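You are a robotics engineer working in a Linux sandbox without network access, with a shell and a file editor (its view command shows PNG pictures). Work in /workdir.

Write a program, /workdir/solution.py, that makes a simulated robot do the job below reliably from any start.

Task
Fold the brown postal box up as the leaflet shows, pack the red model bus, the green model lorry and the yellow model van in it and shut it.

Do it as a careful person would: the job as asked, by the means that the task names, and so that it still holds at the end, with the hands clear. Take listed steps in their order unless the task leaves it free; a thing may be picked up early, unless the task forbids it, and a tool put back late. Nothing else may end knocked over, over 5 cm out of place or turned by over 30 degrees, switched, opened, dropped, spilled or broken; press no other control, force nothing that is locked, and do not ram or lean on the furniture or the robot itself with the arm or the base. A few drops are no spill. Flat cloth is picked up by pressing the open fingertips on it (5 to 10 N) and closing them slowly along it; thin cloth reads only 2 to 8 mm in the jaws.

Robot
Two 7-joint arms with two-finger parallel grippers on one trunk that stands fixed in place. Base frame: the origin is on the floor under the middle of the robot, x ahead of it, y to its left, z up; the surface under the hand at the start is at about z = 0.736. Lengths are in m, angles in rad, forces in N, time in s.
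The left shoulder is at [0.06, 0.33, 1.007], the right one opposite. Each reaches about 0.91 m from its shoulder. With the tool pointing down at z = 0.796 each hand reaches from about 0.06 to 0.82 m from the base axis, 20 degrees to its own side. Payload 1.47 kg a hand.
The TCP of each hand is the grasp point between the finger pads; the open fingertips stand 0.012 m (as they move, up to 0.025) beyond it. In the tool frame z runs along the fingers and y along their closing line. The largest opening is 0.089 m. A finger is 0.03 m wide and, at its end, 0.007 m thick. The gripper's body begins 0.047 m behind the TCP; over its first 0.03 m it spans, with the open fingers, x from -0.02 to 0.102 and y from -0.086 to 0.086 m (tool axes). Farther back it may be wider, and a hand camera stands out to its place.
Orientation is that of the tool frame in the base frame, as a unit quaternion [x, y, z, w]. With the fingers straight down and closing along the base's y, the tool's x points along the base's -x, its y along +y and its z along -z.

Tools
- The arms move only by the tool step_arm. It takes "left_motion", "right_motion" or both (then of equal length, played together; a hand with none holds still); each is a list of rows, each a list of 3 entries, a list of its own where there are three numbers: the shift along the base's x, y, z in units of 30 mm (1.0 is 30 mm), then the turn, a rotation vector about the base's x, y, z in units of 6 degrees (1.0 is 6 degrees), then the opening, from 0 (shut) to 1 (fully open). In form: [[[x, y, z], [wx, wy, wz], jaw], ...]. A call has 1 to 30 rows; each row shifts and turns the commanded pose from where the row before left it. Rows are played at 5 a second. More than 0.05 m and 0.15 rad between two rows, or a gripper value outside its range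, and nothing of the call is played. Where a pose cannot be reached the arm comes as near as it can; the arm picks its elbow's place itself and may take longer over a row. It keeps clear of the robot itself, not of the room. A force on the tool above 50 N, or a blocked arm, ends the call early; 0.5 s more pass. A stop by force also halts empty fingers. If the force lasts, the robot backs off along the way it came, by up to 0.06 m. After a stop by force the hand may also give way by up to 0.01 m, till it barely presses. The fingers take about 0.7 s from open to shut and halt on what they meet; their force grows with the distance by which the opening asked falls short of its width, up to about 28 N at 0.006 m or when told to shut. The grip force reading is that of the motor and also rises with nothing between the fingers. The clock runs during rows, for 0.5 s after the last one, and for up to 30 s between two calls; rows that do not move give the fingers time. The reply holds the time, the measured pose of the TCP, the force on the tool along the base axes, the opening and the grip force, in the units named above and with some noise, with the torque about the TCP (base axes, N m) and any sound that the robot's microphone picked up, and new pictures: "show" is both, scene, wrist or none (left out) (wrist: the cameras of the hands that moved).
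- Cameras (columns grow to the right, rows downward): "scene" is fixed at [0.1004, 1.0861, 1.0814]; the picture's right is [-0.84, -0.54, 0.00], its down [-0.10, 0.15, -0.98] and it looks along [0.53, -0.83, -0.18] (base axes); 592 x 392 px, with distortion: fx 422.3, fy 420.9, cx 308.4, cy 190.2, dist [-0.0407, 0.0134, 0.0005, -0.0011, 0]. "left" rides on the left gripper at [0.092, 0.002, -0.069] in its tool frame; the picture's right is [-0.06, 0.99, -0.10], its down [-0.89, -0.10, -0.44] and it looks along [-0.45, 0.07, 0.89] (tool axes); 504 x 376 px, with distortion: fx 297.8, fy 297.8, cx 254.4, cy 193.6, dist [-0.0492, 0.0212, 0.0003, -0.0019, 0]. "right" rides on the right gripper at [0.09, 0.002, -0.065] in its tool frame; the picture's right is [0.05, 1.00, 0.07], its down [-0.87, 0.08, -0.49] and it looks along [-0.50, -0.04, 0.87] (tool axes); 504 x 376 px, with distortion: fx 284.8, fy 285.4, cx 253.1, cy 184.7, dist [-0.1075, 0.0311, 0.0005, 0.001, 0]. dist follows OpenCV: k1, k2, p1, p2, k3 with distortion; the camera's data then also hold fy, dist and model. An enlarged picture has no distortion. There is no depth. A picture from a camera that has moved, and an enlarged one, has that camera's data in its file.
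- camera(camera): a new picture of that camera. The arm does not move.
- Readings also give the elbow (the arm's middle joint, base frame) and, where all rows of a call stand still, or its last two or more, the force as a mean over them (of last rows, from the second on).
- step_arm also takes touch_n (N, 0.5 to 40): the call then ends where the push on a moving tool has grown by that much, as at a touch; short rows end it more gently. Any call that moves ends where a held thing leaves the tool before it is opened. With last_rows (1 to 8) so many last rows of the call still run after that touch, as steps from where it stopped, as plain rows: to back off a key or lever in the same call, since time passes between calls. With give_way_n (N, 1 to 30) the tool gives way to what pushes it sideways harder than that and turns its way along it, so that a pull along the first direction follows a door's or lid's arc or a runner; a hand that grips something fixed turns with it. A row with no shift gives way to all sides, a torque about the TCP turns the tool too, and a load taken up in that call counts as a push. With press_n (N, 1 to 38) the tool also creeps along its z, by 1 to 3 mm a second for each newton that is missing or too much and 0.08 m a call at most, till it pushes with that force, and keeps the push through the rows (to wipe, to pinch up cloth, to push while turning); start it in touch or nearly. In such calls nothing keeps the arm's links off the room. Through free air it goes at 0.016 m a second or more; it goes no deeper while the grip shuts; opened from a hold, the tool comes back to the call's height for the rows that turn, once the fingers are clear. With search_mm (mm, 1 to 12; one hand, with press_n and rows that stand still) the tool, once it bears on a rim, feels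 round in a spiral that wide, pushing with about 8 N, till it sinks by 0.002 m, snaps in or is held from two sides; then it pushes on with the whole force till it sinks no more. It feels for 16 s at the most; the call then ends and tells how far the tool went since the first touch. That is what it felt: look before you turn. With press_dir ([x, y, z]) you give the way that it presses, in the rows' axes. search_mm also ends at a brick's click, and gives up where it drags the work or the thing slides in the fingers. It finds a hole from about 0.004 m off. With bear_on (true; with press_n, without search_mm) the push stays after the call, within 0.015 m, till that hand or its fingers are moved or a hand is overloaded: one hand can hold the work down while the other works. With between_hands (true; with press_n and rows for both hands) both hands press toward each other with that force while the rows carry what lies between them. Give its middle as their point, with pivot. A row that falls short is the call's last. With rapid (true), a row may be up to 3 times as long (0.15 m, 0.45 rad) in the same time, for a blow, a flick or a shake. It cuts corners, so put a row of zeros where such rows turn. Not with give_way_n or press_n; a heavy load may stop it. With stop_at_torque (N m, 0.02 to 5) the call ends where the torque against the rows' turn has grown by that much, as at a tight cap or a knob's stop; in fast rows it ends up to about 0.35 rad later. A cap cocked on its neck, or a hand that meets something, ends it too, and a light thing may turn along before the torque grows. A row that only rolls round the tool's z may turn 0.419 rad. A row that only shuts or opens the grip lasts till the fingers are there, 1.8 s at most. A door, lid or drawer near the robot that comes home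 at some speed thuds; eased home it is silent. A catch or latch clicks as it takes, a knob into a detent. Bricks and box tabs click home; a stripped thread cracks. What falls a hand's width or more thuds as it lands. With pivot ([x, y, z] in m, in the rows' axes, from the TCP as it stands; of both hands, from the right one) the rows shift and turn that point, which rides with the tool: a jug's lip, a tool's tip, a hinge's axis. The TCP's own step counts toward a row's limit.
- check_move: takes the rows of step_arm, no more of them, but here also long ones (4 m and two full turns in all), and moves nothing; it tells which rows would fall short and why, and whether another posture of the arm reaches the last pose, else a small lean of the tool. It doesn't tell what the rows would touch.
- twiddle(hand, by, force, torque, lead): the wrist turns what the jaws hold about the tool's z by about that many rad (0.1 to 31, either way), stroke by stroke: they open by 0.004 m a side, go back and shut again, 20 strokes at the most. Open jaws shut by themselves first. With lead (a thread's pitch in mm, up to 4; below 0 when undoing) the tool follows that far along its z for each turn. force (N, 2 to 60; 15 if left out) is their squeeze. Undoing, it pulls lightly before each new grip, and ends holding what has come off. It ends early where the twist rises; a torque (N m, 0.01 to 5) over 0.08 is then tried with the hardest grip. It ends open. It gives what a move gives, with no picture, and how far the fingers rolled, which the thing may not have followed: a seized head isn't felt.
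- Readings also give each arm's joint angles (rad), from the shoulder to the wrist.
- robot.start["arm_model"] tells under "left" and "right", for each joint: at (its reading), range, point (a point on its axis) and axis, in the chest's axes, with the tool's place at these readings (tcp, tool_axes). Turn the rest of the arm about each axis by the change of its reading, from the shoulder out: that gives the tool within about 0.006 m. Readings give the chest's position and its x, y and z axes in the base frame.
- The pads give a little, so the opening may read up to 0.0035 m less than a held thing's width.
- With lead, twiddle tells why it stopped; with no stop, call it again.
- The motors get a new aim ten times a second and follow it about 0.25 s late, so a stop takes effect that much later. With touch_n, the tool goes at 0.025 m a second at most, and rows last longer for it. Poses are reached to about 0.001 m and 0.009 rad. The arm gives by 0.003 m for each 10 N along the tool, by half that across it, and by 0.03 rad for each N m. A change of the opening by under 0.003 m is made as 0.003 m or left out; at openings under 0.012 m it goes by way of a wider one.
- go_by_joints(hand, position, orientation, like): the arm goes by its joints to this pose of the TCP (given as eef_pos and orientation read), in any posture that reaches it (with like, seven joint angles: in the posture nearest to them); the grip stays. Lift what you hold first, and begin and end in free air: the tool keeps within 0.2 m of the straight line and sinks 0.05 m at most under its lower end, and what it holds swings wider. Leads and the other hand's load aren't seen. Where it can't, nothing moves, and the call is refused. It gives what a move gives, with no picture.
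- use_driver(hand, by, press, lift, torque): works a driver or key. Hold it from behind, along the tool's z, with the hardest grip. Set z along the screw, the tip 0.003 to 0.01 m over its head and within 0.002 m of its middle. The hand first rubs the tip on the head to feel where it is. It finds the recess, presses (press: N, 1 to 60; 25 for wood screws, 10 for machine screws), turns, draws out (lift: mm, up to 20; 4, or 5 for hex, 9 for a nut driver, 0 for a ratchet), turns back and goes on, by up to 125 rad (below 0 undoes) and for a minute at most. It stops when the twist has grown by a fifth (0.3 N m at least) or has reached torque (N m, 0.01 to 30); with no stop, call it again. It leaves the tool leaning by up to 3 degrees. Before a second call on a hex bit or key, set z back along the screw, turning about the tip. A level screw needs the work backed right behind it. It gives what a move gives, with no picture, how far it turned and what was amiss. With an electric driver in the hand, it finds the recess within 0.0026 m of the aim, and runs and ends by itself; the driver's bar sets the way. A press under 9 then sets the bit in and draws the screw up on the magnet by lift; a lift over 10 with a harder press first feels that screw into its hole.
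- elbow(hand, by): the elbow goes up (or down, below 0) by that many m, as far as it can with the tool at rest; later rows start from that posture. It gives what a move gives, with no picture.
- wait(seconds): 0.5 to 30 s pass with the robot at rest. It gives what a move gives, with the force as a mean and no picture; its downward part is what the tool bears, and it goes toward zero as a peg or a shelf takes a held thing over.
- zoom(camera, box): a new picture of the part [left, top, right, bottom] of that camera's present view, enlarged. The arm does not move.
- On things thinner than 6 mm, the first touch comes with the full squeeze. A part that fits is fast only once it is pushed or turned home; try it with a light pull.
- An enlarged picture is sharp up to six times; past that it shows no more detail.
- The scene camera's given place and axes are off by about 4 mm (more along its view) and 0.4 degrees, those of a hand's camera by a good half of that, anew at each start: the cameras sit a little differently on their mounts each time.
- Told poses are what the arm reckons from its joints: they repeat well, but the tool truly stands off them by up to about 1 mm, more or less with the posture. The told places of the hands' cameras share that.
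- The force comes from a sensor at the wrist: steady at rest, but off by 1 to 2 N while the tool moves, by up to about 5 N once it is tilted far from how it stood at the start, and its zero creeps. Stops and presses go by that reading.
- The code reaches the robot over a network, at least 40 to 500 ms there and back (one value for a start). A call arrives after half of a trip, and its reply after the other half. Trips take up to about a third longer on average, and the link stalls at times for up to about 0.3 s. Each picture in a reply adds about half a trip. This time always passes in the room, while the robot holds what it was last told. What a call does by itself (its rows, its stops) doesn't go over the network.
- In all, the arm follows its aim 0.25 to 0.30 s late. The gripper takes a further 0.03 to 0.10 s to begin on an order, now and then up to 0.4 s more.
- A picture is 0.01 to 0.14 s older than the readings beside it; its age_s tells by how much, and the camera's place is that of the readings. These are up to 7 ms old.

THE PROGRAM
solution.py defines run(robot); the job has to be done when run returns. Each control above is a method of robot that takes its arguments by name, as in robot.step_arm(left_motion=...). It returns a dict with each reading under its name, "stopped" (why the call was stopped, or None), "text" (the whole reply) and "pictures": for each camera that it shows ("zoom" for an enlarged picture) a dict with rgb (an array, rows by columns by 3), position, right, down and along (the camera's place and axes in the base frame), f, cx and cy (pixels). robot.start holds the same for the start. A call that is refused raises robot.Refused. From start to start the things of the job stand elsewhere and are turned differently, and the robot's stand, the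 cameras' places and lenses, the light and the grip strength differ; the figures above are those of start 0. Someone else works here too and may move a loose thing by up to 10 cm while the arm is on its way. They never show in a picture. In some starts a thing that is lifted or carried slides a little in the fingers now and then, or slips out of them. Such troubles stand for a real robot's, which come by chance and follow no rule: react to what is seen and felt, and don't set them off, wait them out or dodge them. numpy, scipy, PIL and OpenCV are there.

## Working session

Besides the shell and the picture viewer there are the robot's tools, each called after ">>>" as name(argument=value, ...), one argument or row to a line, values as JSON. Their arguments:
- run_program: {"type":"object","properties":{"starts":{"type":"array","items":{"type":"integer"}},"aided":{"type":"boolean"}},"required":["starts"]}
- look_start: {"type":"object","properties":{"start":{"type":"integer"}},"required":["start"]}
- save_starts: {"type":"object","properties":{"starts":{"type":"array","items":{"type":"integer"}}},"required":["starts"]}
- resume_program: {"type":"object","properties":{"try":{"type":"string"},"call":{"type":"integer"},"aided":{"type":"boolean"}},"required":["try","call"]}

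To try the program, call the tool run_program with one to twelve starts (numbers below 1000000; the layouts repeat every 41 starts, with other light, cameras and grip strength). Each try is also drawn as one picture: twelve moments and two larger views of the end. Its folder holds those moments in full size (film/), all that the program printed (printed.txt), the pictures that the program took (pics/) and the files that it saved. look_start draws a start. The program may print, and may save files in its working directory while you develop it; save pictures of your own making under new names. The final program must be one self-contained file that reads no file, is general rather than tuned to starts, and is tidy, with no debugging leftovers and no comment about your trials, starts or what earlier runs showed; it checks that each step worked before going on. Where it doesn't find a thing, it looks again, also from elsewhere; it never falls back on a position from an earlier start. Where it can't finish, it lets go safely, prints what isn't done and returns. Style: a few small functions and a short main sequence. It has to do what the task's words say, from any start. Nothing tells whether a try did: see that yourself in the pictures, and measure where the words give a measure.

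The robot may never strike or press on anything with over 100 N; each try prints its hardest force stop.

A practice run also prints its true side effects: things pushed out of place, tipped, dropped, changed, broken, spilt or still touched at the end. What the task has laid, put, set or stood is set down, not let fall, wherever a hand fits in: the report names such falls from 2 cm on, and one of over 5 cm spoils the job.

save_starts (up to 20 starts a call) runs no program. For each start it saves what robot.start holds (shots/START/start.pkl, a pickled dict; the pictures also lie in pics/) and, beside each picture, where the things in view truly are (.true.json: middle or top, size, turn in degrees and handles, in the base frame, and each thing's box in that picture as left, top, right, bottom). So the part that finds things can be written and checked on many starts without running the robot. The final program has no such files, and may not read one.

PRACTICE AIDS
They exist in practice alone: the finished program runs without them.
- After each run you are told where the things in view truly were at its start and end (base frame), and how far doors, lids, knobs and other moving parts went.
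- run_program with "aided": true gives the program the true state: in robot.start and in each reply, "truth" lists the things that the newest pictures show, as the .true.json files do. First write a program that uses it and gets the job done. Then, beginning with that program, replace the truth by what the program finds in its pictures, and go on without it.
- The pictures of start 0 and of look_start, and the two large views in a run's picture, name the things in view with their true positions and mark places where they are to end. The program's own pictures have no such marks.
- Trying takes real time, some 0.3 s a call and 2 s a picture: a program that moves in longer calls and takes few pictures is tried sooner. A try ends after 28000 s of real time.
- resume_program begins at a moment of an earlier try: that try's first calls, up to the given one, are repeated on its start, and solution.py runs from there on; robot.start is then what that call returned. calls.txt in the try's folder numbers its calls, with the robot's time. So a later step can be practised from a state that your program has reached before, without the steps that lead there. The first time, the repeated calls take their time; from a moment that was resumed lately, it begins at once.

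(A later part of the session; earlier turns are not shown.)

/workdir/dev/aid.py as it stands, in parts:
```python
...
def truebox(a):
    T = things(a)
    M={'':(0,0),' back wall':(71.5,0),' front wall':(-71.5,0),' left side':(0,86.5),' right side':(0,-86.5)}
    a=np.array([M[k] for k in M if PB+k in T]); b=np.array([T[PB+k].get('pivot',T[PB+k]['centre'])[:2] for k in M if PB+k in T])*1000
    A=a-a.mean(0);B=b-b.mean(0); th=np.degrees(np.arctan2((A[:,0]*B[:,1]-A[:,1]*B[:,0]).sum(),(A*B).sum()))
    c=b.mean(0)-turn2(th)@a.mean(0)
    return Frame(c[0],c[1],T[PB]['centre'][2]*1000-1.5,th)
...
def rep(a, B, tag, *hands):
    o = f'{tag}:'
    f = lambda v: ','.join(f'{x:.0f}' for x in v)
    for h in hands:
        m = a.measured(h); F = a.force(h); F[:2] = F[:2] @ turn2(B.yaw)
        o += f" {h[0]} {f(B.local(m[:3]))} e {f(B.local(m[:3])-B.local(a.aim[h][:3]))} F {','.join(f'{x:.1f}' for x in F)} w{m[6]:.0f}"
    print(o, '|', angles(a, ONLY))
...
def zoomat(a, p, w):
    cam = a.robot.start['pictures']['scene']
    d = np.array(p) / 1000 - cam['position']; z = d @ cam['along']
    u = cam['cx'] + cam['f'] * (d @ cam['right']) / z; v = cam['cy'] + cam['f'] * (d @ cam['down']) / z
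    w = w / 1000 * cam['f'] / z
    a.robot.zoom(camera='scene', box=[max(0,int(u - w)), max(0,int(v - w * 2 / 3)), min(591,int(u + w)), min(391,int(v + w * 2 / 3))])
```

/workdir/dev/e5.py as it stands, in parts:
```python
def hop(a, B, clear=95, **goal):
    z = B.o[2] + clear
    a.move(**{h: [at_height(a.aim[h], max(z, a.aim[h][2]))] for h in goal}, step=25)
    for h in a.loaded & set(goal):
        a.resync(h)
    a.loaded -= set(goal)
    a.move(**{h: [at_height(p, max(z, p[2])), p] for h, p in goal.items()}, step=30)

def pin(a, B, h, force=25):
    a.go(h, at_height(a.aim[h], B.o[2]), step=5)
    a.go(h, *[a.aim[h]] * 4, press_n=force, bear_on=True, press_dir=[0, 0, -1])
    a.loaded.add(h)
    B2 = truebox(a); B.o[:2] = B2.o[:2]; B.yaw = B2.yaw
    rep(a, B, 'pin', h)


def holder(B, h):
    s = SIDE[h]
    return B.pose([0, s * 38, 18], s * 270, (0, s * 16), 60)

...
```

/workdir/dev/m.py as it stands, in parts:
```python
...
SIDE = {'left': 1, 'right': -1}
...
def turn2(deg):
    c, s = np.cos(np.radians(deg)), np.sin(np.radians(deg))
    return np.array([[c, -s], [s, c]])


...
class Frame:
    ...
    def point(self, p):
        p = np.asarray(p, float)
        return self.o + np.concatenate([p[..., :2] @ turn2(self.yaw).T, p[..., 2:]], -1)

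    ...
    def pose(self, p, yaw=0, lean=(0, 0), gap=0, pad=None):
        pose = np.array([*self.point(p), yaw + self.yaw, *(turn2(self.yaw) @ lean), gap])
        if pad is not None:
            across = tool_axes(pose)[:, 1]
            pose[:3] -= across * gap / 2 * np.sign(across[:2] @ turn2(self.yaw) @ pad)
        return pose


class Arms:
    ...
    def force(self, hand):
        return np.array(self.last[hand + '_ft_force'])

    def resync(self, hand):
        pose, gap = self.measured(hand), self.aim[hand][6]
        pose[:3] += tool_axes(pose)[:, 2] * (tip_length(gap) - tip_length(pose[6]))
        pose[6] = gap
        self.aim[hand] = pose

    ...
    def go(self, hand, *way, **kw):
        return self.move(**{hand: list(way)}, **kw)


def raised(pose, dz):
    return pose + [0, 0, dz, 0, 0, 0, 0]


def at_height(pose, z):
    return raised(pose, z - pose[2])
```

View /workdir/runs/016_start4/film.png

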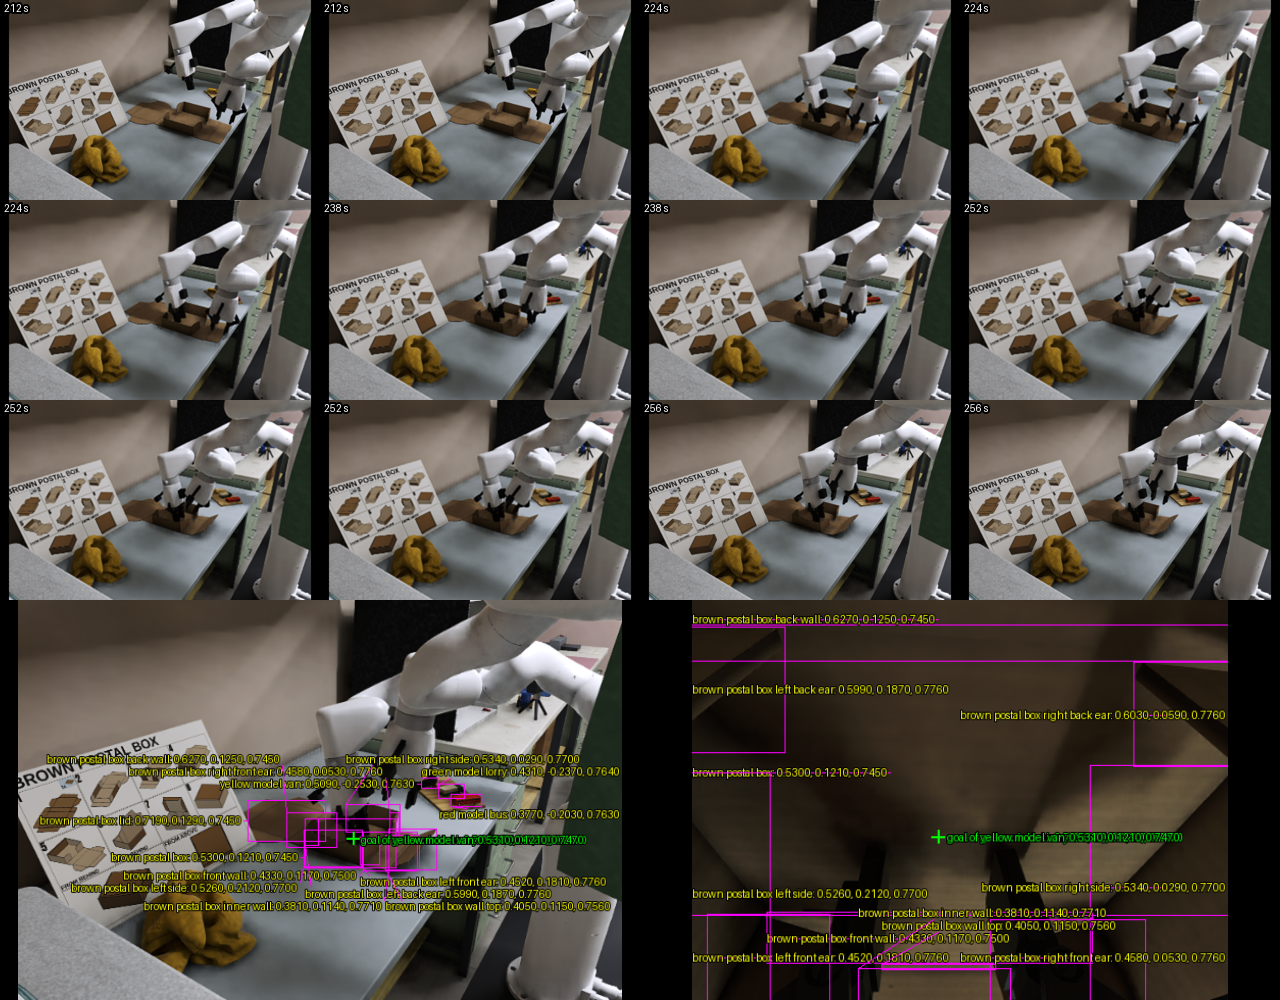

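```bash
cd /workdir && cat > dev/e6.py <<'E'

run5 = run
def run(robot):
    global ONLY
    a, B = run5(robot)
    ONLY = ('LS','RS','LFE','RFE','FW','WT','IW')
    h = 'left'
    pad = lambda x, z, lean=6, gap=44, y=0, tilt=0, d=-1: B.pose([x, y, z], 270, (-lean, tilt), gap, (d, 0))
    hop(a, B, left=pad(-186, 15), right=holder(B, 'right'))
    pin(a, B, 'right', 32)
    arc = lambda t, r: pad(-128 - r * np.cos(np.radians(t)), -1 + r * np.sin(np.radians(t)), y=-10)
    a.resync(h); a.go(h, pad(-181, 6, y=-10), pad(-181, -1, y=-10), pad(-181, -1, y=-10), arc(0, 37), step=4); rep(a, B, 'edge', h)
    for t in (20, 40, 60):
        a.go(h, *[arc(u, np.interp(u, [35, 60], [37, 42])) for u in range(t - 15, t + 1, 5)], step=4); rep(a, B, f'arc {t}', h)
    a.go(h, pad(-129, 34, 6, 34), step=6); rep(a, B, f'90', h)
    a.go(h, pad(-115, 34, 10, 30), pad(-102, 27, 10, 26), pad(-92, 16, 10, 20), pad(-92, 9, 10, 20), step=6); rep(a, B, f'flat', h)
    a.last = a.robot.wait(seconds=3)
    a.go(h, pad(-100, 30, 10, 20), pad(-135, 70, 0, 44), step=12); rep(a, B, f'rest', h)
    B2 = truebox(a); B.o[:2] = B2.o[:2]; B.yaw = B2.yaw
    a.go(h, pad(-150, 70, 0, 50, 45, 10), pad(-150, 25, 0, 50, 45, 10), step=15)
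    a.go(h, pad(-129, 25, 0, 0, 45, 10), pad(-129, 25, 0, 0, 45, 10), step=8); rep(a, B, f'grip', h)
    def car(t):
        l = t / 3
        return pad(-71.5 - 57 * np.cos(np.radians(t)) + 23 * np.sin(np.radians(l)), 2 + 23 * np.cos(np.radians(l)) + 57 * np.sin(np.radians(t)), -l, 0, 45, 10)
    for t in (30, 60, 90):
        a.go(h, car(t - 20), car(t - 10), car(t), step=5); rep(a, B, f'carry {t}', h)
    a.last = a.robot.wait(seconds=3)
    zoomat(a, B.point([-60,0,40]), 150)
    p = a.aim[h].copy(); p[6] = 40
    a.go(h, p, pad(-75, 125, 0, 40, 45, 10), step=10); rep(a, B, f'open', h)
    a.go(h, pad(-130, 120, 0, 10, 45, 10, 1), pad(-130, 72, 0, 10, 45, 10, 1), step=15); rep(a, B, f'behind', h)
    for x, z, g in ((-80, 78, 10), (-45, 78, 10), (-30, 62, 10), (-30, 58, 70), (-34, 38, 65), (-42, 24, 50), (-52, 16, 30), (-62, 14, 11), (-66, 14, 4)):
        a.go(h, pad(x, z, 0, g, 45, 10, 1), step=6); rep(a, B, f'over {x} {z}', h)
    zoomat(a, B.point([-60,0,40]), 120)
    a.go(h, pad(-50, 14, 0, 40, 45, 10, 1), step=8); rep(a, B, 'open', h)
    a.go(h, pad(-50, 100, 0, 40, 45, 10, 1), step=15); rep(a, B, 'free', h)
    zoomat(a, B.point([-60,0,40]), 150)
    return a, B
E
./mk "m aid e5 e6" 011 71
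```

```text
011_start4
```

>>> resume_program(
  try="011_start4",
  call=71,
  aided=true,
)

```text
start 4: the program ran to its end; ended at 288 s after 34 calls; force stops 0; side effects: flat box is still touched; flat box right front ear is still touched; picture: runs/017_start4/film.png
truly, at the start (base frame, m): brown postal box middle [0.47, 0.114, 0.745], turned -87.0 degrees; red model bus middle [0.377, -0.203, 0.763], turned 48.0 degrees; brown postal box inside top [0.471, 0.114, 0.747], turned -87.0 degrees; green model lorry middle [0.431, -0.237, 0.764], turned -119.0 degrees; yellow model van middle [0.509, -0.253, 0.763], turned -168.0 degrees; model board middle [0.449, -0.241, 0.748], turned 50.0 degrees; brown postal box front wall middle [0.373, 0.109, 0.745], turned to -0.0 degrees (shut 90.0, open 0.0); brown postal box wall top middle [0.344, 0.108, 0.745], turned to -0.0 degrees (shut 90.0, open 0.0); brown postal box inner wall middle [0.315, 0.107, 0.745], turned to -0.0 degrees (shut 90.0, open 0.0); brown postal box right front ear middle [0.377, -0.002, 0.745], turned to -0.0 degrees (shut 90.0, open 0.0); brown postal box right side middle [0.475, 0.002, 0.745], turned to -0.0 degrees (shut 90.0, open 0.0); brown postal box left front ear middle [0.367, 0.221, 0.745], turned to -0.0 degrees (shut 90.0, open 0.0); brown postal box left side middle [0.465, 0.226, 0.745], turned to -0.0 degrees (shut 90.0, open 0.0); brown postal box right back ear middle [0.571, 0.006, 0.745], turned to 0.0 degrees (shut 90.0, open 0.0); brown postal box back wall middle [0.567, 0.118, 0.745], turned to -0.0 degrees (shut 90.0, open 0.0); brown postal box left back ear middle [0.561, 0.23, 0.745], turned to 0.0 degrees (shut 90.0, open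 0.0)
truly, at the end (base frame, m): brown postal box middle [0.494, 0.12, 0.745], turned -93.0 degrees; red model bus middle [0.377, -0.203, 0.763], turned 48.0 degrees; brown postal box inside top [0.496, 0.12, 0.747], turned -93.0 degrees; green model lorry middle [0.431, -0.237, 0.764], turned -119.0 degrees; yellow model van middle [0.509, -0.253, 0.763], turned -168.0 degrees; brown postal box right side middle [0.489, 0.025, 0.77], turned to 72.0 degrees (shut 90.0, open 0.0); brown postal box right front ear middle [0.406, 0.053, 0.777], turned to 55.7 degrees (shut 90.0, open 0.0); brown postal box left front ear middle [0.424, 0.19, 0.778], turned to 77.8 degrees (shut 90.0, open 0.0); brown postal box front wall middle [0.4, 0.125, 0.756], turned to 24.6 degrees (shut 90.0, open 0.0); brown postal box right back ear middle [0.561, 0.049, 0.778], turned to 84.7 degrees (shut 90.0, open 0.0); brown postal box inner wall middle [0.371, 0.126, 0.795], turned to 64.5 degrees (shut 90.0, open 0.0); brown postal box wall top middle [0.373, 0.126, 0.768], turned to 3.0 degrees (shut 90.0, open 0.0); brown postal box back wall middle [0.591, 0.114, 0.745], turned to -0.0 degrees (shut 90.0, open 0.0); brown postal box left side middle [0.499, 0.213, 0.77], turned to 74.1 degrees (shut 90.0, open 0.0); brown postal box left back ear middle [0.569, 0.182, 0.778], turned to 83.5 degrees (shut 90.0, open 0.0); brown postal box lid middle [0.683, 0.11, 0.745], turned to 0.0 degrees (shut 90.0, open 0.0)
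truly, parts that move: brown postal box front wall turns from 90 (shut) to 0 (open) degrees: -0 at the start, -0.1 to 63.2 on the way, 24.6 at the end; brown postal box wall top turns from 90 (shut) to 0 (open) degrees: -0 at the start, -0 to 18.1 on the way, 3 at the end; brown postal box inner wall turns from 90 (shut) to 0 (open) degrees: -0 at the start, -0 to 137.9 on the way, 64.5 at the end; brown postal box right front ear turns from 90 (shut) to 0 (open) degrees: -0 at the start, -0 to 79.5 on the way, 55.7 at the end; brown postal box right side turns from 90 (shut) to 0 (open) degrees: -0 at the start, -0 to 77.6 on the way, 72 at the end; brown postal box left front ear turns from 90 (shut) to 0 (open) degrees: -0 at the start, -0 to 93.1 on the way, 77.8 at the end; brown postal box left side turns from 90 (shut) to 0 (open) degrees: -0 at the start, -0 to 79.1 on the way, 74.1 at the end; brown postal box right back ear turns from 90 (shut) to 0 (open) degrees: 0 at the start, 0 to 85.1 on the way, 84.7 at the end
```

```bash
cd /workdir && ./lg 3 3 0.7
```

```text
runs/017_start4
[75] pin: r 1,-38,7 e 2,1,7 F -7.8,-9.8,33.0 w64 | LS=79 RS=78 LFE=78 RFE=78 box 475 116 2.7
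[76] edge: l -150,-10,3 e -6,-0,1 F -16.2,2.2,13.0 w47 | LS=79 RS=78 LFE=78 RFE=78 box 480 118 3.1
[77] arc 20: l -146,-8,12 e -5,2,-2 F -9.0,1.4,0.3 w45 | LS=79 RS=78 LFE=78 RFE=78 FW=2 WT=3 IW=3 box 484 119 2.5
[78] arc 40: l -141,-8,23 e -6,2,-3 F -12.6,2.5,2.0 w46 | LS=79 RS=78 LFE=78 RFE=78 FW=2 WT=9 IW=9 box 485 119 2.6
[79] arc 60: l -133,-8,36 e -6,2,-1 F -11.6,2.7,4.6 w46 | LS=79 RS=78 LFE=78 RFE=78 WT=18 IW=22 box 485 119 2.6
[80] 90: l -120,-3,40 e -8,-3,4 F -20.4,-1.1,16.5 w38 | LS=79 RS=77 LFE=78 RFE=73 WT=13 IW=35 box 498 120 0.9
[81] flat: l -78,-1,19 e 4,-1,9 F -2.8,6.4,21.5 w24 | LS=79 RS=77 LFE=78 RFE=73 WT=2 IW=137 box 498 120 0.9
[83] rest: l -112,1,70 e 1,1,0 F 0.1,0.1,-0.3 w44 | LS=79 RS=77 LFE=78 RFE=73 FW=1 WT=5 IW=79 box 498 120 0.9
[85] grip: l -129,46,24 e -0,1,-1 F -2.4,1.9,0.0 w3 | LS=79 RS=77 LFE=78 RFE=73 WT=5 IW=85 box 498 120 0.9
[86] carry 30: l -118,46,51 e -1,1,-2 F -2.8,-0.3,-1.9 w3 | LS=79 RS=77 LFE=78 RFE=73 FW=29 WT=5 IW=67 box 498 120 0.7
[87] carry 60: l -94,46,71 e -2,1,-2 F -5.4,2.4,0.7 w3 | LS=77 RS=73 LFE=80 RFE=78 FW=58 WT=5 IW=48 box 498 120 0.7
[88] carry 90: l -72,48,73 e -12,3,-6 F -24.9,7.1,0.7 w4 | LS=76 RS=72 LFE=81 RFE=80 FW=63 WT=3 IW=51 box 510 116 -3.8
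[91] open: l -54,45,125 e 1,0,0 F -0.0,-0.1,-0.2 w40 | LS=76 RS=72 LFE=78 RFE=69 FW=33 WT=5 IW=75 box 508 116 -3.4
[92] behind: l -134,46,72 e 1,1,-0 F 0.6,-0.0,0.1 w10 | LS=76 RS=72 LFE=78 RFE=69 FW=33 WT=5 IW=75 box 508 116 -3.4
[93] over -80 78: l -83,46,78 e 2,1,0 F -1.4,-0.9,0.5 w10 | LS=76 RS=72 LFE=78 RFE=69 FW=39 WT=5 IW=82 box 508 116 -3.4
[94] over -45 78: l -49,45,77 e 1,0,-1 F 0.5,-0.2,-0.1 w10 | LS=76 RS=72 LFE=78 RFE=51 FW=24 WT=5 IW=79 box 504 112 -9.5
[95] over -30 62: l -34,45,62 e 1,0,-0 F 0.5,-0.2,0.0 w10 | LS=76 RS=72 LFE=78 RFE=51 FW=24 WT=5 IW=79 box 504 112 -9.5
[96] over -30 58: l -64,45,59 e 1,0,1 F 0.6,-0.3,-0.1 w70 | LS=76 RS=72 LFE=77 RFE=51 FW=21 WT=3 IW=60 box 504 112 -9.5
[97] over -34 38: l -65,45,38 e 1,0,-0 F 1.0,-0.4,0.3 w67 | LS=76 RS=72 LFE=77 RFE=50 FW=19 WT=3 IW=60 box 504 112 -9.5
[98] over -42 24: l -66,46,24 e 1,1,-0 F 0.6,-0.3,0.6 w50 | LS=76 RS=72 LFE=77 RFE=50 FW=18 WT=3 IW=61 box 504 112 -9.5
[99] over -52 16: l -66,45,16 e 1,0,0 F -0.2,-0.1,1.0 w30 | LS=76 RS=72 LFE=77 RFE=50 FW=18 WT=3 IW=64 box 504 111 -9.5
[100] over -62 14: l -65,44,16 e 2,-1,2 F 1.9,-2.2,2.3 w14 | LS=76 RS=72 LFE=76 RFE=50 FW=19 WT=3 IW=66 box 503 112 -9.3
[101] over -66 14: l -66,42,16 e 2,-3,2 F 1.1,-6.0,3.3 w3 | LS=74 RS=72 LFE=93 RFE=56 FW=24 WT=3 IW=68 box 494 120 -3.1
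[103] open: l -69,45,14 e 1,0,0 F 0.9,-0.0,0.4 w40 | LS=74 RS=72 LFE=78 RFE=56 FW=20 WT=3 IW=64 box 494 120 -3.1
[104] free: l -69,46,100 e 1,1,-0 F 0.4,-0.2,-0.4 w40 | LS=74 RS=72 LFE=78 RFE=56 FW=25 WT=3 IW=64 box 494 120 -3.1
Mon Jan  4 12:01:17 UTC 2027
```

View /workdir/tmp/a.png

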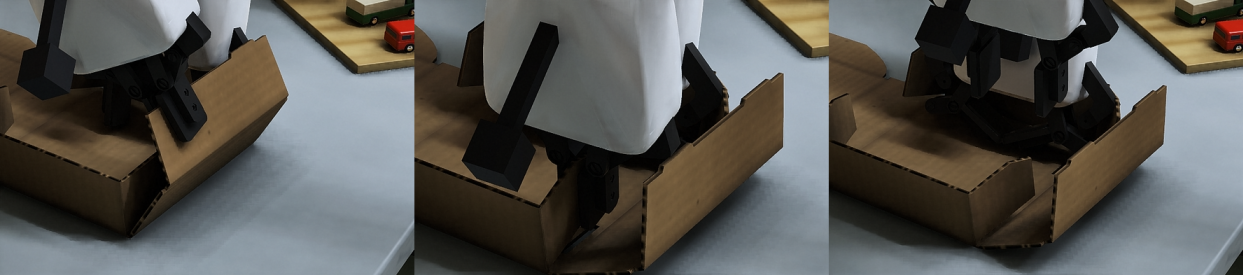

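```bash
cd /workdir && cat > dev/e6.py <<'E'

def pin2(a, B, h, force=28, pull=(0, 0)):
    p = at_height(a.aim[h], B.o[2] + 5)
    out = (p[:2] - [60, SIDE[h] * 330]) / 1000
    deep = raised(p, -force / 3); deep[:2] -= .45 * force * out
    a.go(h, p, deep, step=5)
    for k in range(2):
        rep(a, B, 'pin', h)
        p = a.aim[h].copy(); p[:2] += 0.6 * (a.force(h)[:2] + turn2(B.yaw) @ pull)
        a.go(h, p, p, p, press_n=force, bear_on=True, press_dir=[0, 0, -1])
    a.loaded.add(h)
    B2 = truebox(a); B.o[:2] = B2.o[:2]; B.yaw = B2.yaw
    rep(a, B, 'pin', h)

run5 = run
def run(robot):
    global ONLY
    a, B = run5(robot)
    ONLY = ('LS','RS','LFE','RFE','FW','WT','IW')
    h = 'left'
    pad = lambda x, z, lean=6, gap=44, y=0, tilt=0, d=-1: B.pose([x, y, z], 270, (-lean, tilt), gap, (d, 0))
    hop(a, B, left=pad(-186, 15), right=B.pose([35, -20, 18], -180, (18, 0), 40))
    pin2(a, B, 'right', 30, (-5, 0))
    arc = lambda t, r: pad(-128 - r * np.cos(np.radians(t)), -1 + r * np.sin(np.radians(t)), gap=np.interp(t, [60, 130], [44, 20]), y=-10)
    a.resync(h); a.go(h, pad(-181, 6, y=-10), pad(-181, -1, y=-10), pad(-181, -1, y=-10), arc(0, 38), step=4); rep(a, B, 'edge', h, 'right')
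    for t in (20, 40, 60, 80, 100, 130, 160):
        a.go(h, *[arc(u, np.interp(u, [35, 60, 100], [38, 43, 38])) for u in range(t - 15, t + 1, 5)], step=4); rep(a, B, f'arc {t}', h)
    a.go(h, arc(168, 38), step=4); rep(a, B, f'flat', h)
    a.last = a.robot.wait(seconds=3)
    a.go(h, pad(-100, 30, 10, 20), pad(-135, 70, 0, 44), step=12); rep(a, B, f'rest', h)
    B2 = truebox(a); B.o[:2] = B2.o[:2]; B.yaw = B2.yaw
    a.go(h, pad(-150, 70, 0, 50, 30), pad(-150, 25, 0, 50, 30), step=15)
    a.go(h, pad(-129, 25, 0, 0, 30), pad(-129, 25, 0, 0, 30), step=8); rep(a, B, f'grip', h)
    def car(t):
        l = t / 5
        return pad(-71.5 - 57 * np.cos(np.radians(t)) + 23 * np.sin(np.radians(l)), 2 + 23 * np.cos(np.radians(l)) + 56 * np.sin(np.radians(t)), -l, 0, 30)
    for t in (30, 60, 75, 90):
        a.go(h, car(t - 10), car(t), step=5); rep(a, B, f'carry {t}', h)
    a.last = a.robot.wait(seconds=3)
    zoomat(a, B.point([-60,0,40]), 150)
    p = a.aim[h].copy(); p[6] = 40
    a.go(h, p, pad(-75, 125, 0, 40, 30), step=10); rep(a, B, f'open', h)
    return a, B
E
./mk "m aid e5 e6" 011 71
```

```text
011_start4
```

>>> resume_program(
  try="011_start4",
  call=71,
  aided=true,
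)

```text
start 4: the program ran to its end; ended at 264 s after 25 calls; force stops 1, the hardest at 50 N; side effects: flat box is still touched; picture: runs/018_start4/film.png
truly, at the start (base frame, m): brown postal box middle [0.47, 0.114, 0.745], turned -87.0 degrees; red model bus middle [0.377, -0.203, 0.763], turned 48.0 degrees; brown postal box inside top [0.471, 0.114, 0.747], turned -87.0 degrees; green model lorry middle [0.431, -0.237, 0.764], turned -119.0 degrees; yellow model van middle [0.509, -0.253, 0.763], turned -168.0 degrees; model board middle [0.449, -0.241, 0.748], turned 50.0 degrees; brown postal box front wall middle [0.373, 0.109, 0.745], turned to -0.0 degrees (shut 90.0, open 0.0); brown postal box wall top middle [0.344, 0.108, 0.745], turned to -0.0 degrees (shut 90.0, open 0.0); brown postal box inner wall middle [0.315, 0.107, 0.745], turned to -0.0 degrees (shut 90.0, open 0.0); brown postal box right front ear middle [0.377, -0.002, 0.745], turned to -0.0 degrees (shut 90.0, open 0.0); brown postal box right side middle [0.475, 0.002, 0.745], turned to -0.0 degrees (shut 90.0, open 0.0); brown postal box left front ear middle [0.367, 0.221, 0.745], turned to -0.0 degrees (shut 90.0, open 0.0); brown postal box left side middle [0.465, 0.226, 0.745], turned to -0.0 degrees (shut 90.0, open 0.0); brown postal box right back ear middle [0.571, 0.006, 0.745], turned to 0.0 degrees (shut 90.0, open 0.0); brown postal box back wall middle [0.567, 0.118, 0.745], turned to -0.0 degrees (shut 90.0, open 0.0); brown postal box left back ear middle [0.561, 0.23, 0.745], turned to 0.0 degrees (shut 90.0, open 0.0)
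truly, at the end (base frame, m): brown postal box middle [0.514, 0.118, 0.745], turned -90.0 degrees; red model bus middle [0.377, -0.203, 0.763], turned 48.0 degrees; brown postal box inside top [0.516, 0.118, 0.747], turned -90.0 degrees; green model lorry middle [0.431, -0.237, 0.764], turned -119.0 degrees; yellow model van middle [0.509, -0.253, 0.763], turned -168.0 degrees; brown postal box right side middle [0.515, 0.026, 0.77], turned to 77.5 degrees (shut 90.0, open 0.0); brown postal box right back ear middle [0.585, 0.054, 0.776], turned to 84.4 degrees (shut 90.0, open 0.0); brown postal box right front ear middle [0.44, 0.054, 0.776], turned to 77.2 degrees (shut 90.0, open 0.0); brown postal box back wall middle [0.611, 0.119, 0.745], turned to 0.0 degrees (shut 90.0, open 0.0); brown postal box left back ear middle [0.585, 0.182, 0.776], turned to 83.2 degrees (shut 90.0, open 0.0); brown postal box front wall middle [0.417, 0.118, 0.745], turned to 0.0 degrees (shut 90.0, open 0.0); brown postal box left side middle [0.514, 0.209, 0.77], turned to 79.0 degrees (shut 90.0, open 0.0); brown postal box left front ear middle [0.439, 0.181, 0.776], turned to 77.2 degrees (shut 90.0, open 0.0); brown postal box wall top middle [0.388, 0.117, 0.745], turned to -0.0 degrees (shut 90.0, open 0.0); brown postal box inner wall middle [0.365, 0.117, 0.761], turned to 37.8 degrees (shut 90.0, open 0.0); brown postal box lid middle [0.703, 0.119, 0.745], turned to -0.0 degrees (shut 90.0, open 0.0)
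truly, parts that move: brown postal box front wall turns from 90 (shut) to 0 (open) degrees: -0 at the start, -0 to 4.9 on the way, 0 at the end; brown postal box wall top turns from 90 (shut) to 0 (open) degrees: -0 at the start, -0 to 11.8 on the way, -0 at the end; brown postal box inner wall turns from 90 (shut) to 0 (open) degrees: -0 at the start, -0 to 74.1 on the way, 37.8 at the end; brown postal box right front ear turns from 90 (shut) to 0 (open) degrees: -0 at the start, -0 to 77.8 on the way, 77.2 at the end; brown postal box right side turns from 90 (shut) to 0 (open) degrees: -0 at the start, -0 to 77.6 on the way, 77.5 at the end; brown postal box left front ear turns from 90 (shut) to 0 (open) degrees: -0 at the start, -0 to 77.8 on the way, 77.2 at the end; brown postal box left side turns from 90 (shut) to 0 (open) degrees: -0 at the start, -0 to 79.1 on the way, 79 at the end; brown postal box right back ear turns from 90 (shut) to 0 (open) degrees: 0 at the start, 0 to 85.1 on the way, 84.4 at the end
```

```bash
cd /workdir && ./lg 3 3 0.7
```

```text
runs/018_start4
[74] pin: r 34,-22,7 e 6,4,12 F 3.8,1.6,14.3 w42 | LS=79 RS=78 LFE=78 RFE=78 box 474 115 2.7
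[75] pin: r 34,-21,7 e 6,4,12 F -1.4,-4.3,29.7 w42 | LS=79 RS=78 LFE=78 RFE=78 box 474 115 2.6
[76] pin: r 35,-21,7 e 10,6,12 F 3.3,-1.8,30.5 w43 | LS=79 RS=78 LFE=78 RFE=78 box 474 115 2.6
[77] edge: l -153,-10,3 e -9,-0,2 F -18.5,-0.1,12.5 w48 r 35,-21,7 e 11,6,12 F 5.1,-0.8,29.0 w42 | LS=79 RS=78 LFE=78 RFE=78 box 475 115 2.5
[78] arc 20: l -151,-8,11 e -10,2,-4 F -16.5,-0.6,1.4 w48 | LS=79 RS=78 LFE=78 RFE=78 WT=4 IW=4 box 476 116 2.0
[79] arc 40: l -147,-8,25 e -11,2,-2 F -20.3,0.9,6.0 w48 | LS=79 RS=78 LFE=78 RFE=78 WT=12 IW=13 box 476 116 2.2
[80] arc 60: l -135,-8,40 e -8,2,1 F -15.8,4.2,11.4 w48 | LS=79 RS=78 LFE=78 RFE=78 WT=12 IW=35 box 477 116 2.0
[81]    ! stopped in row 4 (left hand): the force on the tool passed its limit at 50 N (the readings are from after the stop); the commanded pose is now the measured one
[81] arc 80: l -121,-9,50 e -0,-0,1 F -2.1,0.8,0.7 w48 | LS=79 RS=78 LFE=78 RFE=78 FW=3 WT=6 IW=58 box 479 116 2.0
[82] arc 100: l -107,-10,37 e -0,0,-1 F -2.5,0.6,0.5 w30 | LS=79 RS=78 LFE=78 RFE=78 FW=5 WT=9 IW=66 box 489 116 1.6
[83] arc 130: l -94,-10,29 e -0,-0,-0 F -2.2,0.3,1.4 w20 | LS=79 RS=78 LFE=77 RFE=77 FW=3 WT=9 IW=70 box 504 117 1.6
[84] arc 160: l -83,-10,13 e -1,0,0 F -3.8,-0.2,1.3 w20 | LS=79 RS=78 LFE=77 RFE=77 WT=9 IW=74 box 513 117 1.1
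[85] flat: l -82,-10,8 e -1,0,-0 F -4.4,-0.1,1.9 w20 | LS=79 RS=78 LFE=77 RFE=77 WT=9 IW=74 box 514 117 0.9
[87] rest: l -113,-0,70 e 0,-0,0 F 0.1,-0.0,-0.3 w44 | LS=79 RS=78 LFE=77 RFE=77 WT=1 IW=41 box 515 118 0.4
[89] grip: l -128,30,25 e 1,-0,0 F 0.3,0.3,0.0 w0 | LS=79 RS=78 LFE=77 RFE=77 IW=38 box 514 118 0.4
[90] carry 30: l -118,30,52 e 0,0,-0 F 0.1,0.1,-0.4 w0 | LS=79 RS=78 LFE=77 RFE=77 IW=38 box 514 118 0.2
[91] carry 60: l -95,30,73 e 1,-0,0 F 0.3,0.6,-0.7 w0 | LS=79 RS=78 LFE=77 RFE=77 IW=38 box 514 118 0.2
[92] carry 75: l -80,30,78 e 0,0,-1 F 0.3,0.1,0.3 w0 | LS=79 RS=78 LFE=77 RFE=77 IW=38 box 514 118 0.2
[93] carry 90: l -64,30,80 e -0,0,-0 F 0.1,0.3,-0.1 w0 | LS=79 RS=78 LFE=77 RFE=77 IW=38 box 514 118 0.2
[96] open: l -55,29,125 e -0,-1,0 F 0.4,-0.1,0.0 w40 | LS=79 RS=78 LFE=77 RFE=77 IW=38 box 514 118 0.2
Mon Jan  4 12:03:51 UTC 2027
```

```bash
cd /workdir
python3 - <<'E'
s=open('dev/e6.py').read()
i=s.index("    arc = lambda"); j=s.index("    a.last = a.robot.wait(seconds=3)")
s=s[:i]+'''    def arc(t):
        F = np.interp(t, [35, 70], [14, 10]); c, s = np.cos(np.radians(t)), np.sin(np.radians(t))
        return pad(-129.5 - 47.5 * c - s + F * c / 1.3, 1 + 48.5 * s - c - F * s / 2.8, gap=np.interp(t, [60, 130], [44, 20]), y=-10)
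    a.resync(h); a.go(h, pad(-181, 6, y=-10), pad(-181, -1, y=-10), pad(-181, -1, y=-10), raised(arc(0), -1), step=4); rep(a, B, 'edge', h, 'right')
    for t in (20, 40, 60, 80, 100, 120, 140, 160):
        a.go(h, *[arc(u) for u in range(t - 15, t + 1, 5)], step=5); rep(a, B, f'arc {t}', h)
'''+s[j:]
open('dev/e6.py','w').write(s)
E
./mk "m aid e5 e6" 011 71
```

```text
011_start4
```

>>> resume_program(
  try="011_start4",
  call=71,
  aided=true,
)

```text
start 4: the program ran to its end; ended at 263 s after 25 calls; force stops 0; side effects: flat box is still touched; picture: runs/019_start4/film.png
truly, at the start (base frame, m): brown postal box middle [0.47, 0.114, 0.745], turned -87.0 degrees; red model bus middle [0.377, -0.203, 0.763], turned 48.0 degrees; brown postal box inside top [0.471, 0.114, 0.747], turned -87.0 degrees; green model lorry middle [0.431, -0.237, 0.764], turned -119.0 degrees; yellow model van middle [0.509, -0.253, 0.763], turned -168.0 degrees; model board middle [0.449, -0.241, 0.748], turned 50.0 degrees; brown postal box front wall middle [0.373, 0.109, 0.745], turned to -0.0 degrees (shut 90.0, open 0.0); brown postal box wall top middle [0.344, 0.108, 0.745], turned to -0.0 degrees (shut 90.0, open 0.0); brown postal box inner wall middle [0.315, 0.107, 0.745], turned to -0.0 degrees (shut 90.0, open 0.0); brown postal box right front ear middle [0.377, -0.002, 0.745], turned to -0.0 degrees (shut 90.0, open 0.0); brown postal box right side middle [0.475, 0.002, 0.745], turned to -0.0 degrees (shut 90.0, open 0.0); brown postal box left front ear middle [0.367, 0.221, 0.745], turned to -0.0 degrees (shut 90.0, open 0.0); brown postal box left side middle [0.465, 0.226, 0.745], turned to -0.0 degrees (shut 90.0,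 open 0.0); brown postal box right back ear middle [0.571, 0.006, 0.745], turned to 0.0 degrees (shut 90.0, open 0.0); brown postal box back wall middle [0.567, 0.118, 0.745], turned to -0.0 degrees (shut 90.0, open 0.0); brown postal box left back ear middle [0.561, 0.23, 0.745], turned to 0.0 degrees (shut 90.0, open 0.0)
truly, at the end (base frame, m): brown postal box middle [0.476, 0.116, 0.745], turned -88.0 degrees; red model bus middle [0.377, -0.203, 0.763], turned 48.0 degrees; brown postal box inside top [0.478, 0.116, 0.747], turned -88.0 degrees; green model lorry middle [0.431, -0.237, 0.764], turned -119.0 degrees; yellow model van middle [0.509, -0.253, 0.763], turned -168.0 degrees; brown postal box right back ear middle [0.549, 0.053, 0.777], turned to 85.1 degrees (shut 90.0, open 0.0); brown postal box back wall middle [0.573, 0.12, 0.745], turned to 0.0 degrees (shut 90.0, open 0.0); brown postal box right side middle [0.48, 0.023, 0.77], turned to 74.5 degrees (shut 90.0, open 0.0); brown postal box left back ear middle [0.545, 0.184, 0.777], turned to 83.9 degrees (shut 90.0, open 0.0); brown postal box inner wall middle [0.374, 0.112, 0.814], turned to 55.9 degrees (shut 90.0, open 0.0); brown postal box left front ear middle [0.399, 0.178, 0.777], turned to 77.8 degrees (shut 90.0, open 0.0); brown postal box wall top middle [0.369, 0.112, 0.787], turned to 0.8 degrees (shut 90.0, open 0.0); brown postal box left side middle [0.473, 0.209, 0.77], turned to 75.7 degrees (shut 90.0, open 0.0); brown postal box right front ear middle [0.405, 0.048, 0.778], turned to 77.8 degrees (shut 90.0, open 0.0); brown postal box front wall middle [0.388, 0.113, 0.765], turned to 49.5 degrees (shut 90.0, open 0.0); brown postal box lid middle [0.665, 0.124,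 0.745], turned to -0.0 degrees (shut 90.0, open 0.0)
truly, parts that move: brown postal box front wall turns from 90 (shut) to 0 (open) degrees: -0 at the start, -0 to 90.5 on the way, 49.5 at the end; brown postal box wall top turns from 90 (shut) to 0 (open) degrees: -0 at the start, -1.6 to 14 on the way, 0.8 at the end; brown postal box inner wall turns from 90 (shut) to 0 (open) degrees: -0 at the start, -0 to 149.9 on the way, 55.9 at the end; brown postal box right front ear turns from 90 (shut) to 0 (open) degrees: -0 at the start, -0 to 90 on the way, 77.8 at the end; brown postal box right side turns from 90 (shut) to 0 (open) degrees: -0 at the start, -0 to 77.6 on the way, 74.5 at the end; brown postal box left front ear turns from 90 (shut) to 0 (open) degrees: -0 at the start, -0 to 90 on the way, 77.8 at the end; brown postal box left side turns from 90 (shut) to 0 (open) degrees: -0 at the start, -0 to 79.1 on the way, 75.7 at the end; brown postal box right back ear turns from 90 (shut) to 0 (open) degrees: 0 at the start, 0 to 85.1 on the way, 85.1 at the end
```

```bash
cd /workdir && ./lg 3 3 0.7
```

```text
runs/019_start4
[74] pin: r 35,-21,7 e 6,4,12 F 4.3,2.4,13.9 w42 | LS=79 RS=78 LFE=78 RFE=78 box 474 115 2.7
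[75] pin: r 35,-21,7 e 6,4,12 F -1.4,-4.8,29.5 w42 | LS=79 RS=78 LFE=78 RFE=78 box 474 115 2.7
[76] pin: r 34,-21,7 e 10,6,12 F 3.5,-1.6,30.3 w42 | LS=79 RS=78 LFE=78 RFE=78 box 474 115 2.7
[77] edge: l -154,-10,3 e -10,-0,1 F -20.2,1.3,15.4 w48 r 34,-21,7 e 10,6,12 F 4.5,-1.3,29.3 w43 | LS=79 RS=78 LFE=78 RFE=78 box 474 115 2.7
[78] arc 20: l -151,-8,14 e -9,2,-3 F -16.0,0.1,2.2 w46 | LS=79 RS=78 LFE=78 RFE=78 WT=6 IW=6 box 477 116 2.4
[79] arc 40: l -145,-8,28 e -8,2,-3 F -17.6,1.6,5.7 w47 | LS=79 RS=78 LFE=78 RFE=78 WT=14 IW=15 box 477 116 2.2
[80] arc 60: l -133,-9,43 e -5,1,1 F -12.8,4.6,10.3 w46 | LS=79 RS=78 LFE=78 RFE=78 WT=12 IW=40 box 477 116 2.2
[81] arc 80: l -120,-9,50 e -1,1,3 F -5.4,5.4,9.4 w39 | LS=79 RS=78 LFE=78 RFE=78 WT=8 IW=69 box 477 116 2.4
[82] arc 100: l -109,-10,47 e -0,-0,-0 F -3.2,0.6,1.7 w33 | LS=79 RS=78 LFE=78 RFE=78 FW=3 WT=11 IW=81 box 477 116 2.4
[83] arc 120: l -99,-10,41 e -0,-0,-0 F -2.0,0.2,1.5 w25 | LS=79 RS=78 LFE=78 RFE=78 FW=1 WT=11 IW=102 box 477 116 2.2
[84] arc 140: l -89,-10,33 e 1,-0,1 F -1.3,-0.1,2.3 w21 | LS=79 RS=78 LFE=78 RFE=78 WT=10 IW=124 box 477 116 2.1
[85] arc 160: l -81,-10,20 e 2,-0,2 F -0.3,-0.6,2.7 w20 | LS=79 RS=78 LFE=79 RFE=79 WT=9 IW=149 box 477 116 2.4
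[87] rest: l -113,0,69 e 0,0,-1 F 0.0,0.2,-0.2 w44 | LS=79 RS=78 LFE=78 RFE=78 FW=1 WT=1 IW=86 box 477 116 2.4
[89] grip: l -129,30,24 e -0,0,-1 F -2.6,0.7,-0.1 w3 | LS=79 RS=78 LFE=78 RFE=78 WT=1 IW=89 box 476 116 2.4
[90] carry 30: l -120,31,52 e -1,1,-1 F -3.8,-0.2,-1.8 w3 | LS=79 RS=78 LFE=78 RFE=78 FW=29 WT=1 IW=67 box 476 116 2.4
[91] carry 60: l -97,31,72 e -2,1,-1 F -3.7,-0.3,0.1 w3 | LS=77 RS=76 LFE=80 RFE=80 FW=59 WT=-1 IW=44 box 476 116 2.4
[92] carry 75: l -82,31,78 e -2,1,0 F -3.9,0.3,0.8 w3 | LS=76 RS=75 LFE=85 RFE=84 FW=74 WT=-2 IW=33 box 476 116 2.4
[93] carry 90: l -65,31,80 e -0,1,1 F -3.4,0.9,1.2 w3 | LS=76 RS=74 LFE=90 RFE=90 FW=90 WT=-2 IW=20 box 476 116 2.4
[96] open: l -55,31,124 e 0,1,-1 F 0.0,0.3,0.0 w40 | LS=76 RS=74 LFE=78 RFE=78 FW=50 WT=1 IW=56 box 476 116 2.4
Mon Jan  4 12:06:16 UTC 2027
```

```bash
cd /workdir && cat > dev/e8.py <<'E'

run6 = run
def run(robot):
    a, B = run6(robot)
    h = 'left'
    pad = lambda x, z, lean=6, gap=44, y=0, tilt=0, d=-1: B.pose([x, y, z], 270, (-lean, tilt), gap, (d, 0))
    Y = 30
    a.go(h, pad(-130, 120, 0, 14, Y, 0, 1), pad(-125, 75, 0, 14, Y, 0, 1), step=15); rep(a, B, f'behind', h)
    for x, z, g, l in ((-85, 78, 14, 0), (-55, 76, 14, 5), (-38, 62, 14, 10), (-36, 54, 60, 10), (-38, 40, 55, 10), (-44, 28, 45, 8), (-52, 20, 28, 4), (-62, 16, 12, 0), (-66, 16, 4, 0)):
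        a.go(h, pad(x, z, l, g, Y, 0, 1), step=6); rep(a, B, f'over {x} {z}', h)
    zoomat(a, B.point([-60,40,40]), 100)
    a.go(h, pad(-50, 16, 0, 40, Y, 0, 1), step=8); rep(a, B, 'open', h)
    zoomat(a, B.point([-60,40,40]), 100)
    return a, B
E
./mk "m aid e5 e6 e8" 019 96
```

```text
019_start4
```

```bash
cd /workdir && tail -3 runs/019*/calls.txt | cut -c1-150
```

```text
94 259.4 s wait
95 259.7 s zoom
96 263.0 s step_arm
```

>>> resume_program(
  try="019_start4",
  call=96,
  aided=true,
)

```text
start 4: the program ran to its end; ended at 285 s after 13 calls; force stops 3, the hardest at 61 N; side effects: flat box is still touched; flat box inner is still touched; picture: runs/020_start4/film.png
truly, at the start (base frame, m): brown postal box middle [0.47, 0.114, 0.745], turned -87.0 degrees; red model bus middle [0.377, -0.203, 0.763], turned 48.0 degrees; brown postal box inside top [0.471, 0.114, 0.747], turned -87.0 degrees; green model lorry middle [0.431, -0.237, 0.764], turned -119.0 degrees; yellow model van middle [0.509, -0.253, 0.763], turned -168.0 degrees; model board middle [0.449, -0.241, 0.748], turned 50.0 degrees; brown postal box front wall middle [0.373, 0.109, 0.745], turned to -0.0 degrees (shut 90.0, open 0.0); brown postal box wall top middle [0.344, 0.108, 0.745], turned to -0.0 degrees (shut 90.0, open 0.0); brown postal box inner wall middle [0.315, 0.107, 0.745], turned to -0.0 degrees (shut 90.0, open 0.0); brown postal box right front ear middle [0.377, -0.002, 0.745], turned to -0.0 degrees (shut 90.0, open 0.0); brown postal box right side middle [0.475, 0.002, 0.745], turned to -0.0 degrees (shut 90.0, open 0.0); brown postal box left front ear middle [0.367, 0.221, 0.745], turned to -0.0 degrees (shut 90.0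, open 0.0); brown postal box left side middle [0.465, 0.226, 0.745], turned to -0.0 degrees (shut 90.0, open 0.0); brown postal box right back ear middle [0.571, 0.006, 0.745], turned to 0.0 degrees (shut 90.0, open 0.0); brown postal box back wall middle [0.567, 0.118, 0.745], turned to -0.0 degrees (shut 90.0, open 0.0); brown postal box left back ear middle [0.561, 0.23, 0.745], turned to 0.0 degrees (shut 90.0, open 0.0)
truly, at the end (base frame, m): brown postal box middle [0.496, 0.117, 0.745], turned -86.0 degrees; red model bus middle [0.377, -0.203, 0.763], turned 48.0 degrees; brown postal box inside top [0.498, 0.117, 0.747], turned -86.0 degrees; green model lorry middle [0.431, -0.237, 0.764], turned -119.0 degrees; yellow model van middle [0.509, -0.253, 0.763], turned -168.0 degrees; brown postal box wall top middle [0.407, 0.112, 0.797], turned to 5.1 degrees (shut 90.0, open 0.0); brown postal box front wall middle [0.416, 0.112, 0.77], turned to 71.0 degrees (shut 90.0, open 0.0); brown postal box left front ear middle [0.422, 0.174, 0.775], turned to 86.0 degrees (shut 90.0, open 0.0); brown postal box inner wall middle [0.431, 0.113, 0.802], turned to 100.6 degrees (shut 90.0, open 0.0); brown postal box right back ear middle [0.571, 0.06, 0.775], turned to 84.6 degrees (shut 90.0, open 0.0); brown postal box right side middle [0.502, 0.027, 0.771], turned to 81.4 degrees (shut 90.0, open 0.0); brown postal box back wall middle [0.593, 0.123, 0.745], turned to -0.0 degrees (shut 90.0, open 0.0); brown postal box right front ear middle [0.43, 0.051, 0.775], turned to 86.0 degrees (shut 90.0, open 0.0); brown postal box left back ear middle [0.563, 0.184, 0.775], turned to 83.4 degrees (shut 90.0, open 0.0); brown postal box left side middle [0.49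, 0.207, 0.771], turned to 81.4 degrees (shut 90.0, open 0.0); brown postal box lid middle [0.685, 0.129, 0.745], turned to 0.0 degrees (shut 90.0, open 0.0)
truly, parts that move: brown postal box front wall turns from 90 (shut) to 0 (open) degrees: -0 at the start, -0 to 94.3 on the way, 71 at the end; brown postal box wall top turns from 90 (shut) to 0 (open) degrees: -0 at the start, -1.6 to 14 on the way, 5.1 at the end; brown postal box inner wall turns from 90 (shut) to 0 (open) degrees: -0 at the start, -0 to 149.9 on the way, 100.6 at the end; brown postal box right front ear turns from 90 (shut) to 0 (open) degrees: -0 at the start, -0 to 115.7 on the way, 86 at the end; brown postal box right side turns from 90 (shut) to 0 (open) degrees: -0 at the start, -0 to 83.5 on the way, 81.4 at the end; brown postal box left front ear turns from 90 (shut) to 0 (open) degrees: -0 at the start, -0 to 113.4 on the way, 86 at the end; brown postal box left side turns from 90 (shut) to 0 (open) degrees: -0 at the start, -0 to 82.9 on the way, 81.4 at the end; brown postal box right back ear turns from 90 (shut) to 0 (open) degrees: 0 at the start, 0 to 85.1 on the way, 84.6 at the end
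```

```bash
cd /workdir && ./lg 2 2 0.9
```

```text
runs/020_start4
[96] open: l -55,31,124 e 0,1,-1 F 0.0,0.3,0.0 w40 | LS=76 RS=74 LFE=78 RFE=78 FW=50 WT=1 IW=56 box 476 116 2.4
[97] behind: l -132,31,74 e 0,1,-1 F 0.4,0.1,-0.2 w14 | LS=76 RS=74 LFE=78 RFE=78 FW=50 WT=1 IW=56 box 476 116 2.4
[98] over -85 78: l -92,31,77 e 0,1,-1 F -0.1,0.1,-0.2 w14 | LS=74 RS=74 LFE=80 RFE=80 FW=63 WT=2 IW=69 box 476 116 2.5
[99] over -55 76: l -63,30,75 e -1,0,-0 F -0.2,0.1,0.6 w14 | LS=74 RS=73 LFE=84 RFE=84 FW=74 WT=3 IW=79 box 476 116 2.5
[100] over -38 62: l -45,31,64 e -0,1,3 F -0.7,1.1,6.4 w14 | LS=75 RS=75 LFE=104 RFE=107 FW=90 WT=3 IW=82 box 476 116 2.4
[101] over -36 54: l -60,30,56 e 6,0,7 F 4.5,1.6,10.4 w62 | LS=76 RS=76 LFE=105 RFE=109 FW=91 WT=3 IW=84 box 476 116 2.4
[102] over -38 40: l -54,30,51 e 11,0,16 F 6.0,6.7,22.7 w58 | LS=79 RS=78 LFE=111 RFE=115 FW=94 WT=5 IW=84 box 476 116 2.4
[103] over -44 28: l -50,30,51 e 16,-0,26 F 7.2,11.7,40.0 w50 | LS=80 RS=80 LFE=112 RFE=116 FW=94 WT=9 IW=83 box 476 116 2.4
[104]    ! stopped in row 2 (left hand): the force on the tool passed its limit at 54 N (the readings are from after the stop); the commanded pose is now the measured one
[104] over -52 20: l -47,30,54 e -0,0,1 F -5.6,0.9,9.0 w36 | LS=80 RS=80 LFE=113 RFE=114 FW=94 WT=3 IW=90 box 481 117 3.1
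[105]    ! stopped in row 7 (left hand): the force on the tool passed its limit at 61 N (the readings are from after the stop); the commanded pose is now the measured one
[105] over -62 16: l -47,29,54 e -0,0,0 F -0.2,-0.4,1.8 w30 | LS=82 RS=82 LFE=113 RFE=114 FW=93 WT=2 IW=94 box 485 117 2.9
[106]    ! stopped in row 7 (left hand): the force on the tool passed its limit at 59 N (the readings are from after the stop); the commanded pose is now the measured one
[106] over -66 16: l -47,28,57 e 0,-0,-0 F -1.5,-0.4,4.8 w19 | LS=83 RS=83 LFE=108 RFE=113 FW=92 WT=4 IW=94 box 491 116 2.9
[108] open: l -63,27,22 e 7,-3,6 F 2.8,-1.6,12.8 w45 | LS=81 RS=81 LFE=86 RFE=86 FW=71 WT=5 IW=100 box 496 117 3.6
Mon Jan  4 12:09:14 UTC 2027
```

View /workdir/tmp/a.png

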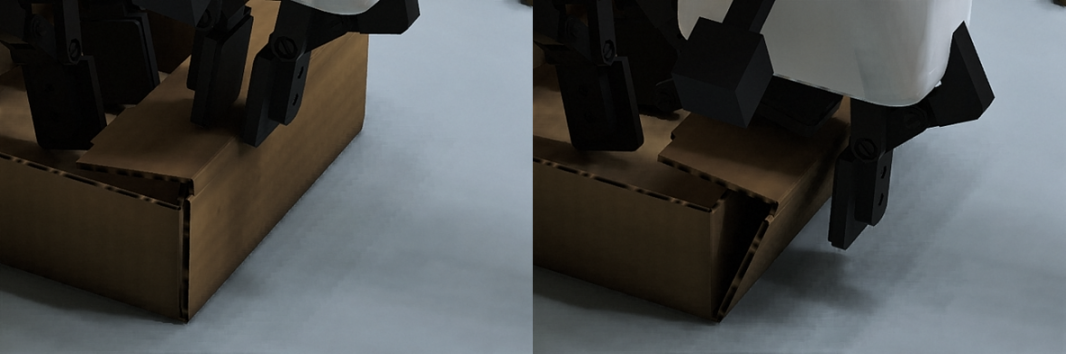

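```bash
cd /workdir
grep -hE "(LS|RS)=1[3-7][0-9]" runs/00[5-9]*/printed.txt runs/010*/log.txt runs/010*/printed.txt -A1 2>/dev/null | cut -c1-170 | head -30
```

```text
(no output)
```

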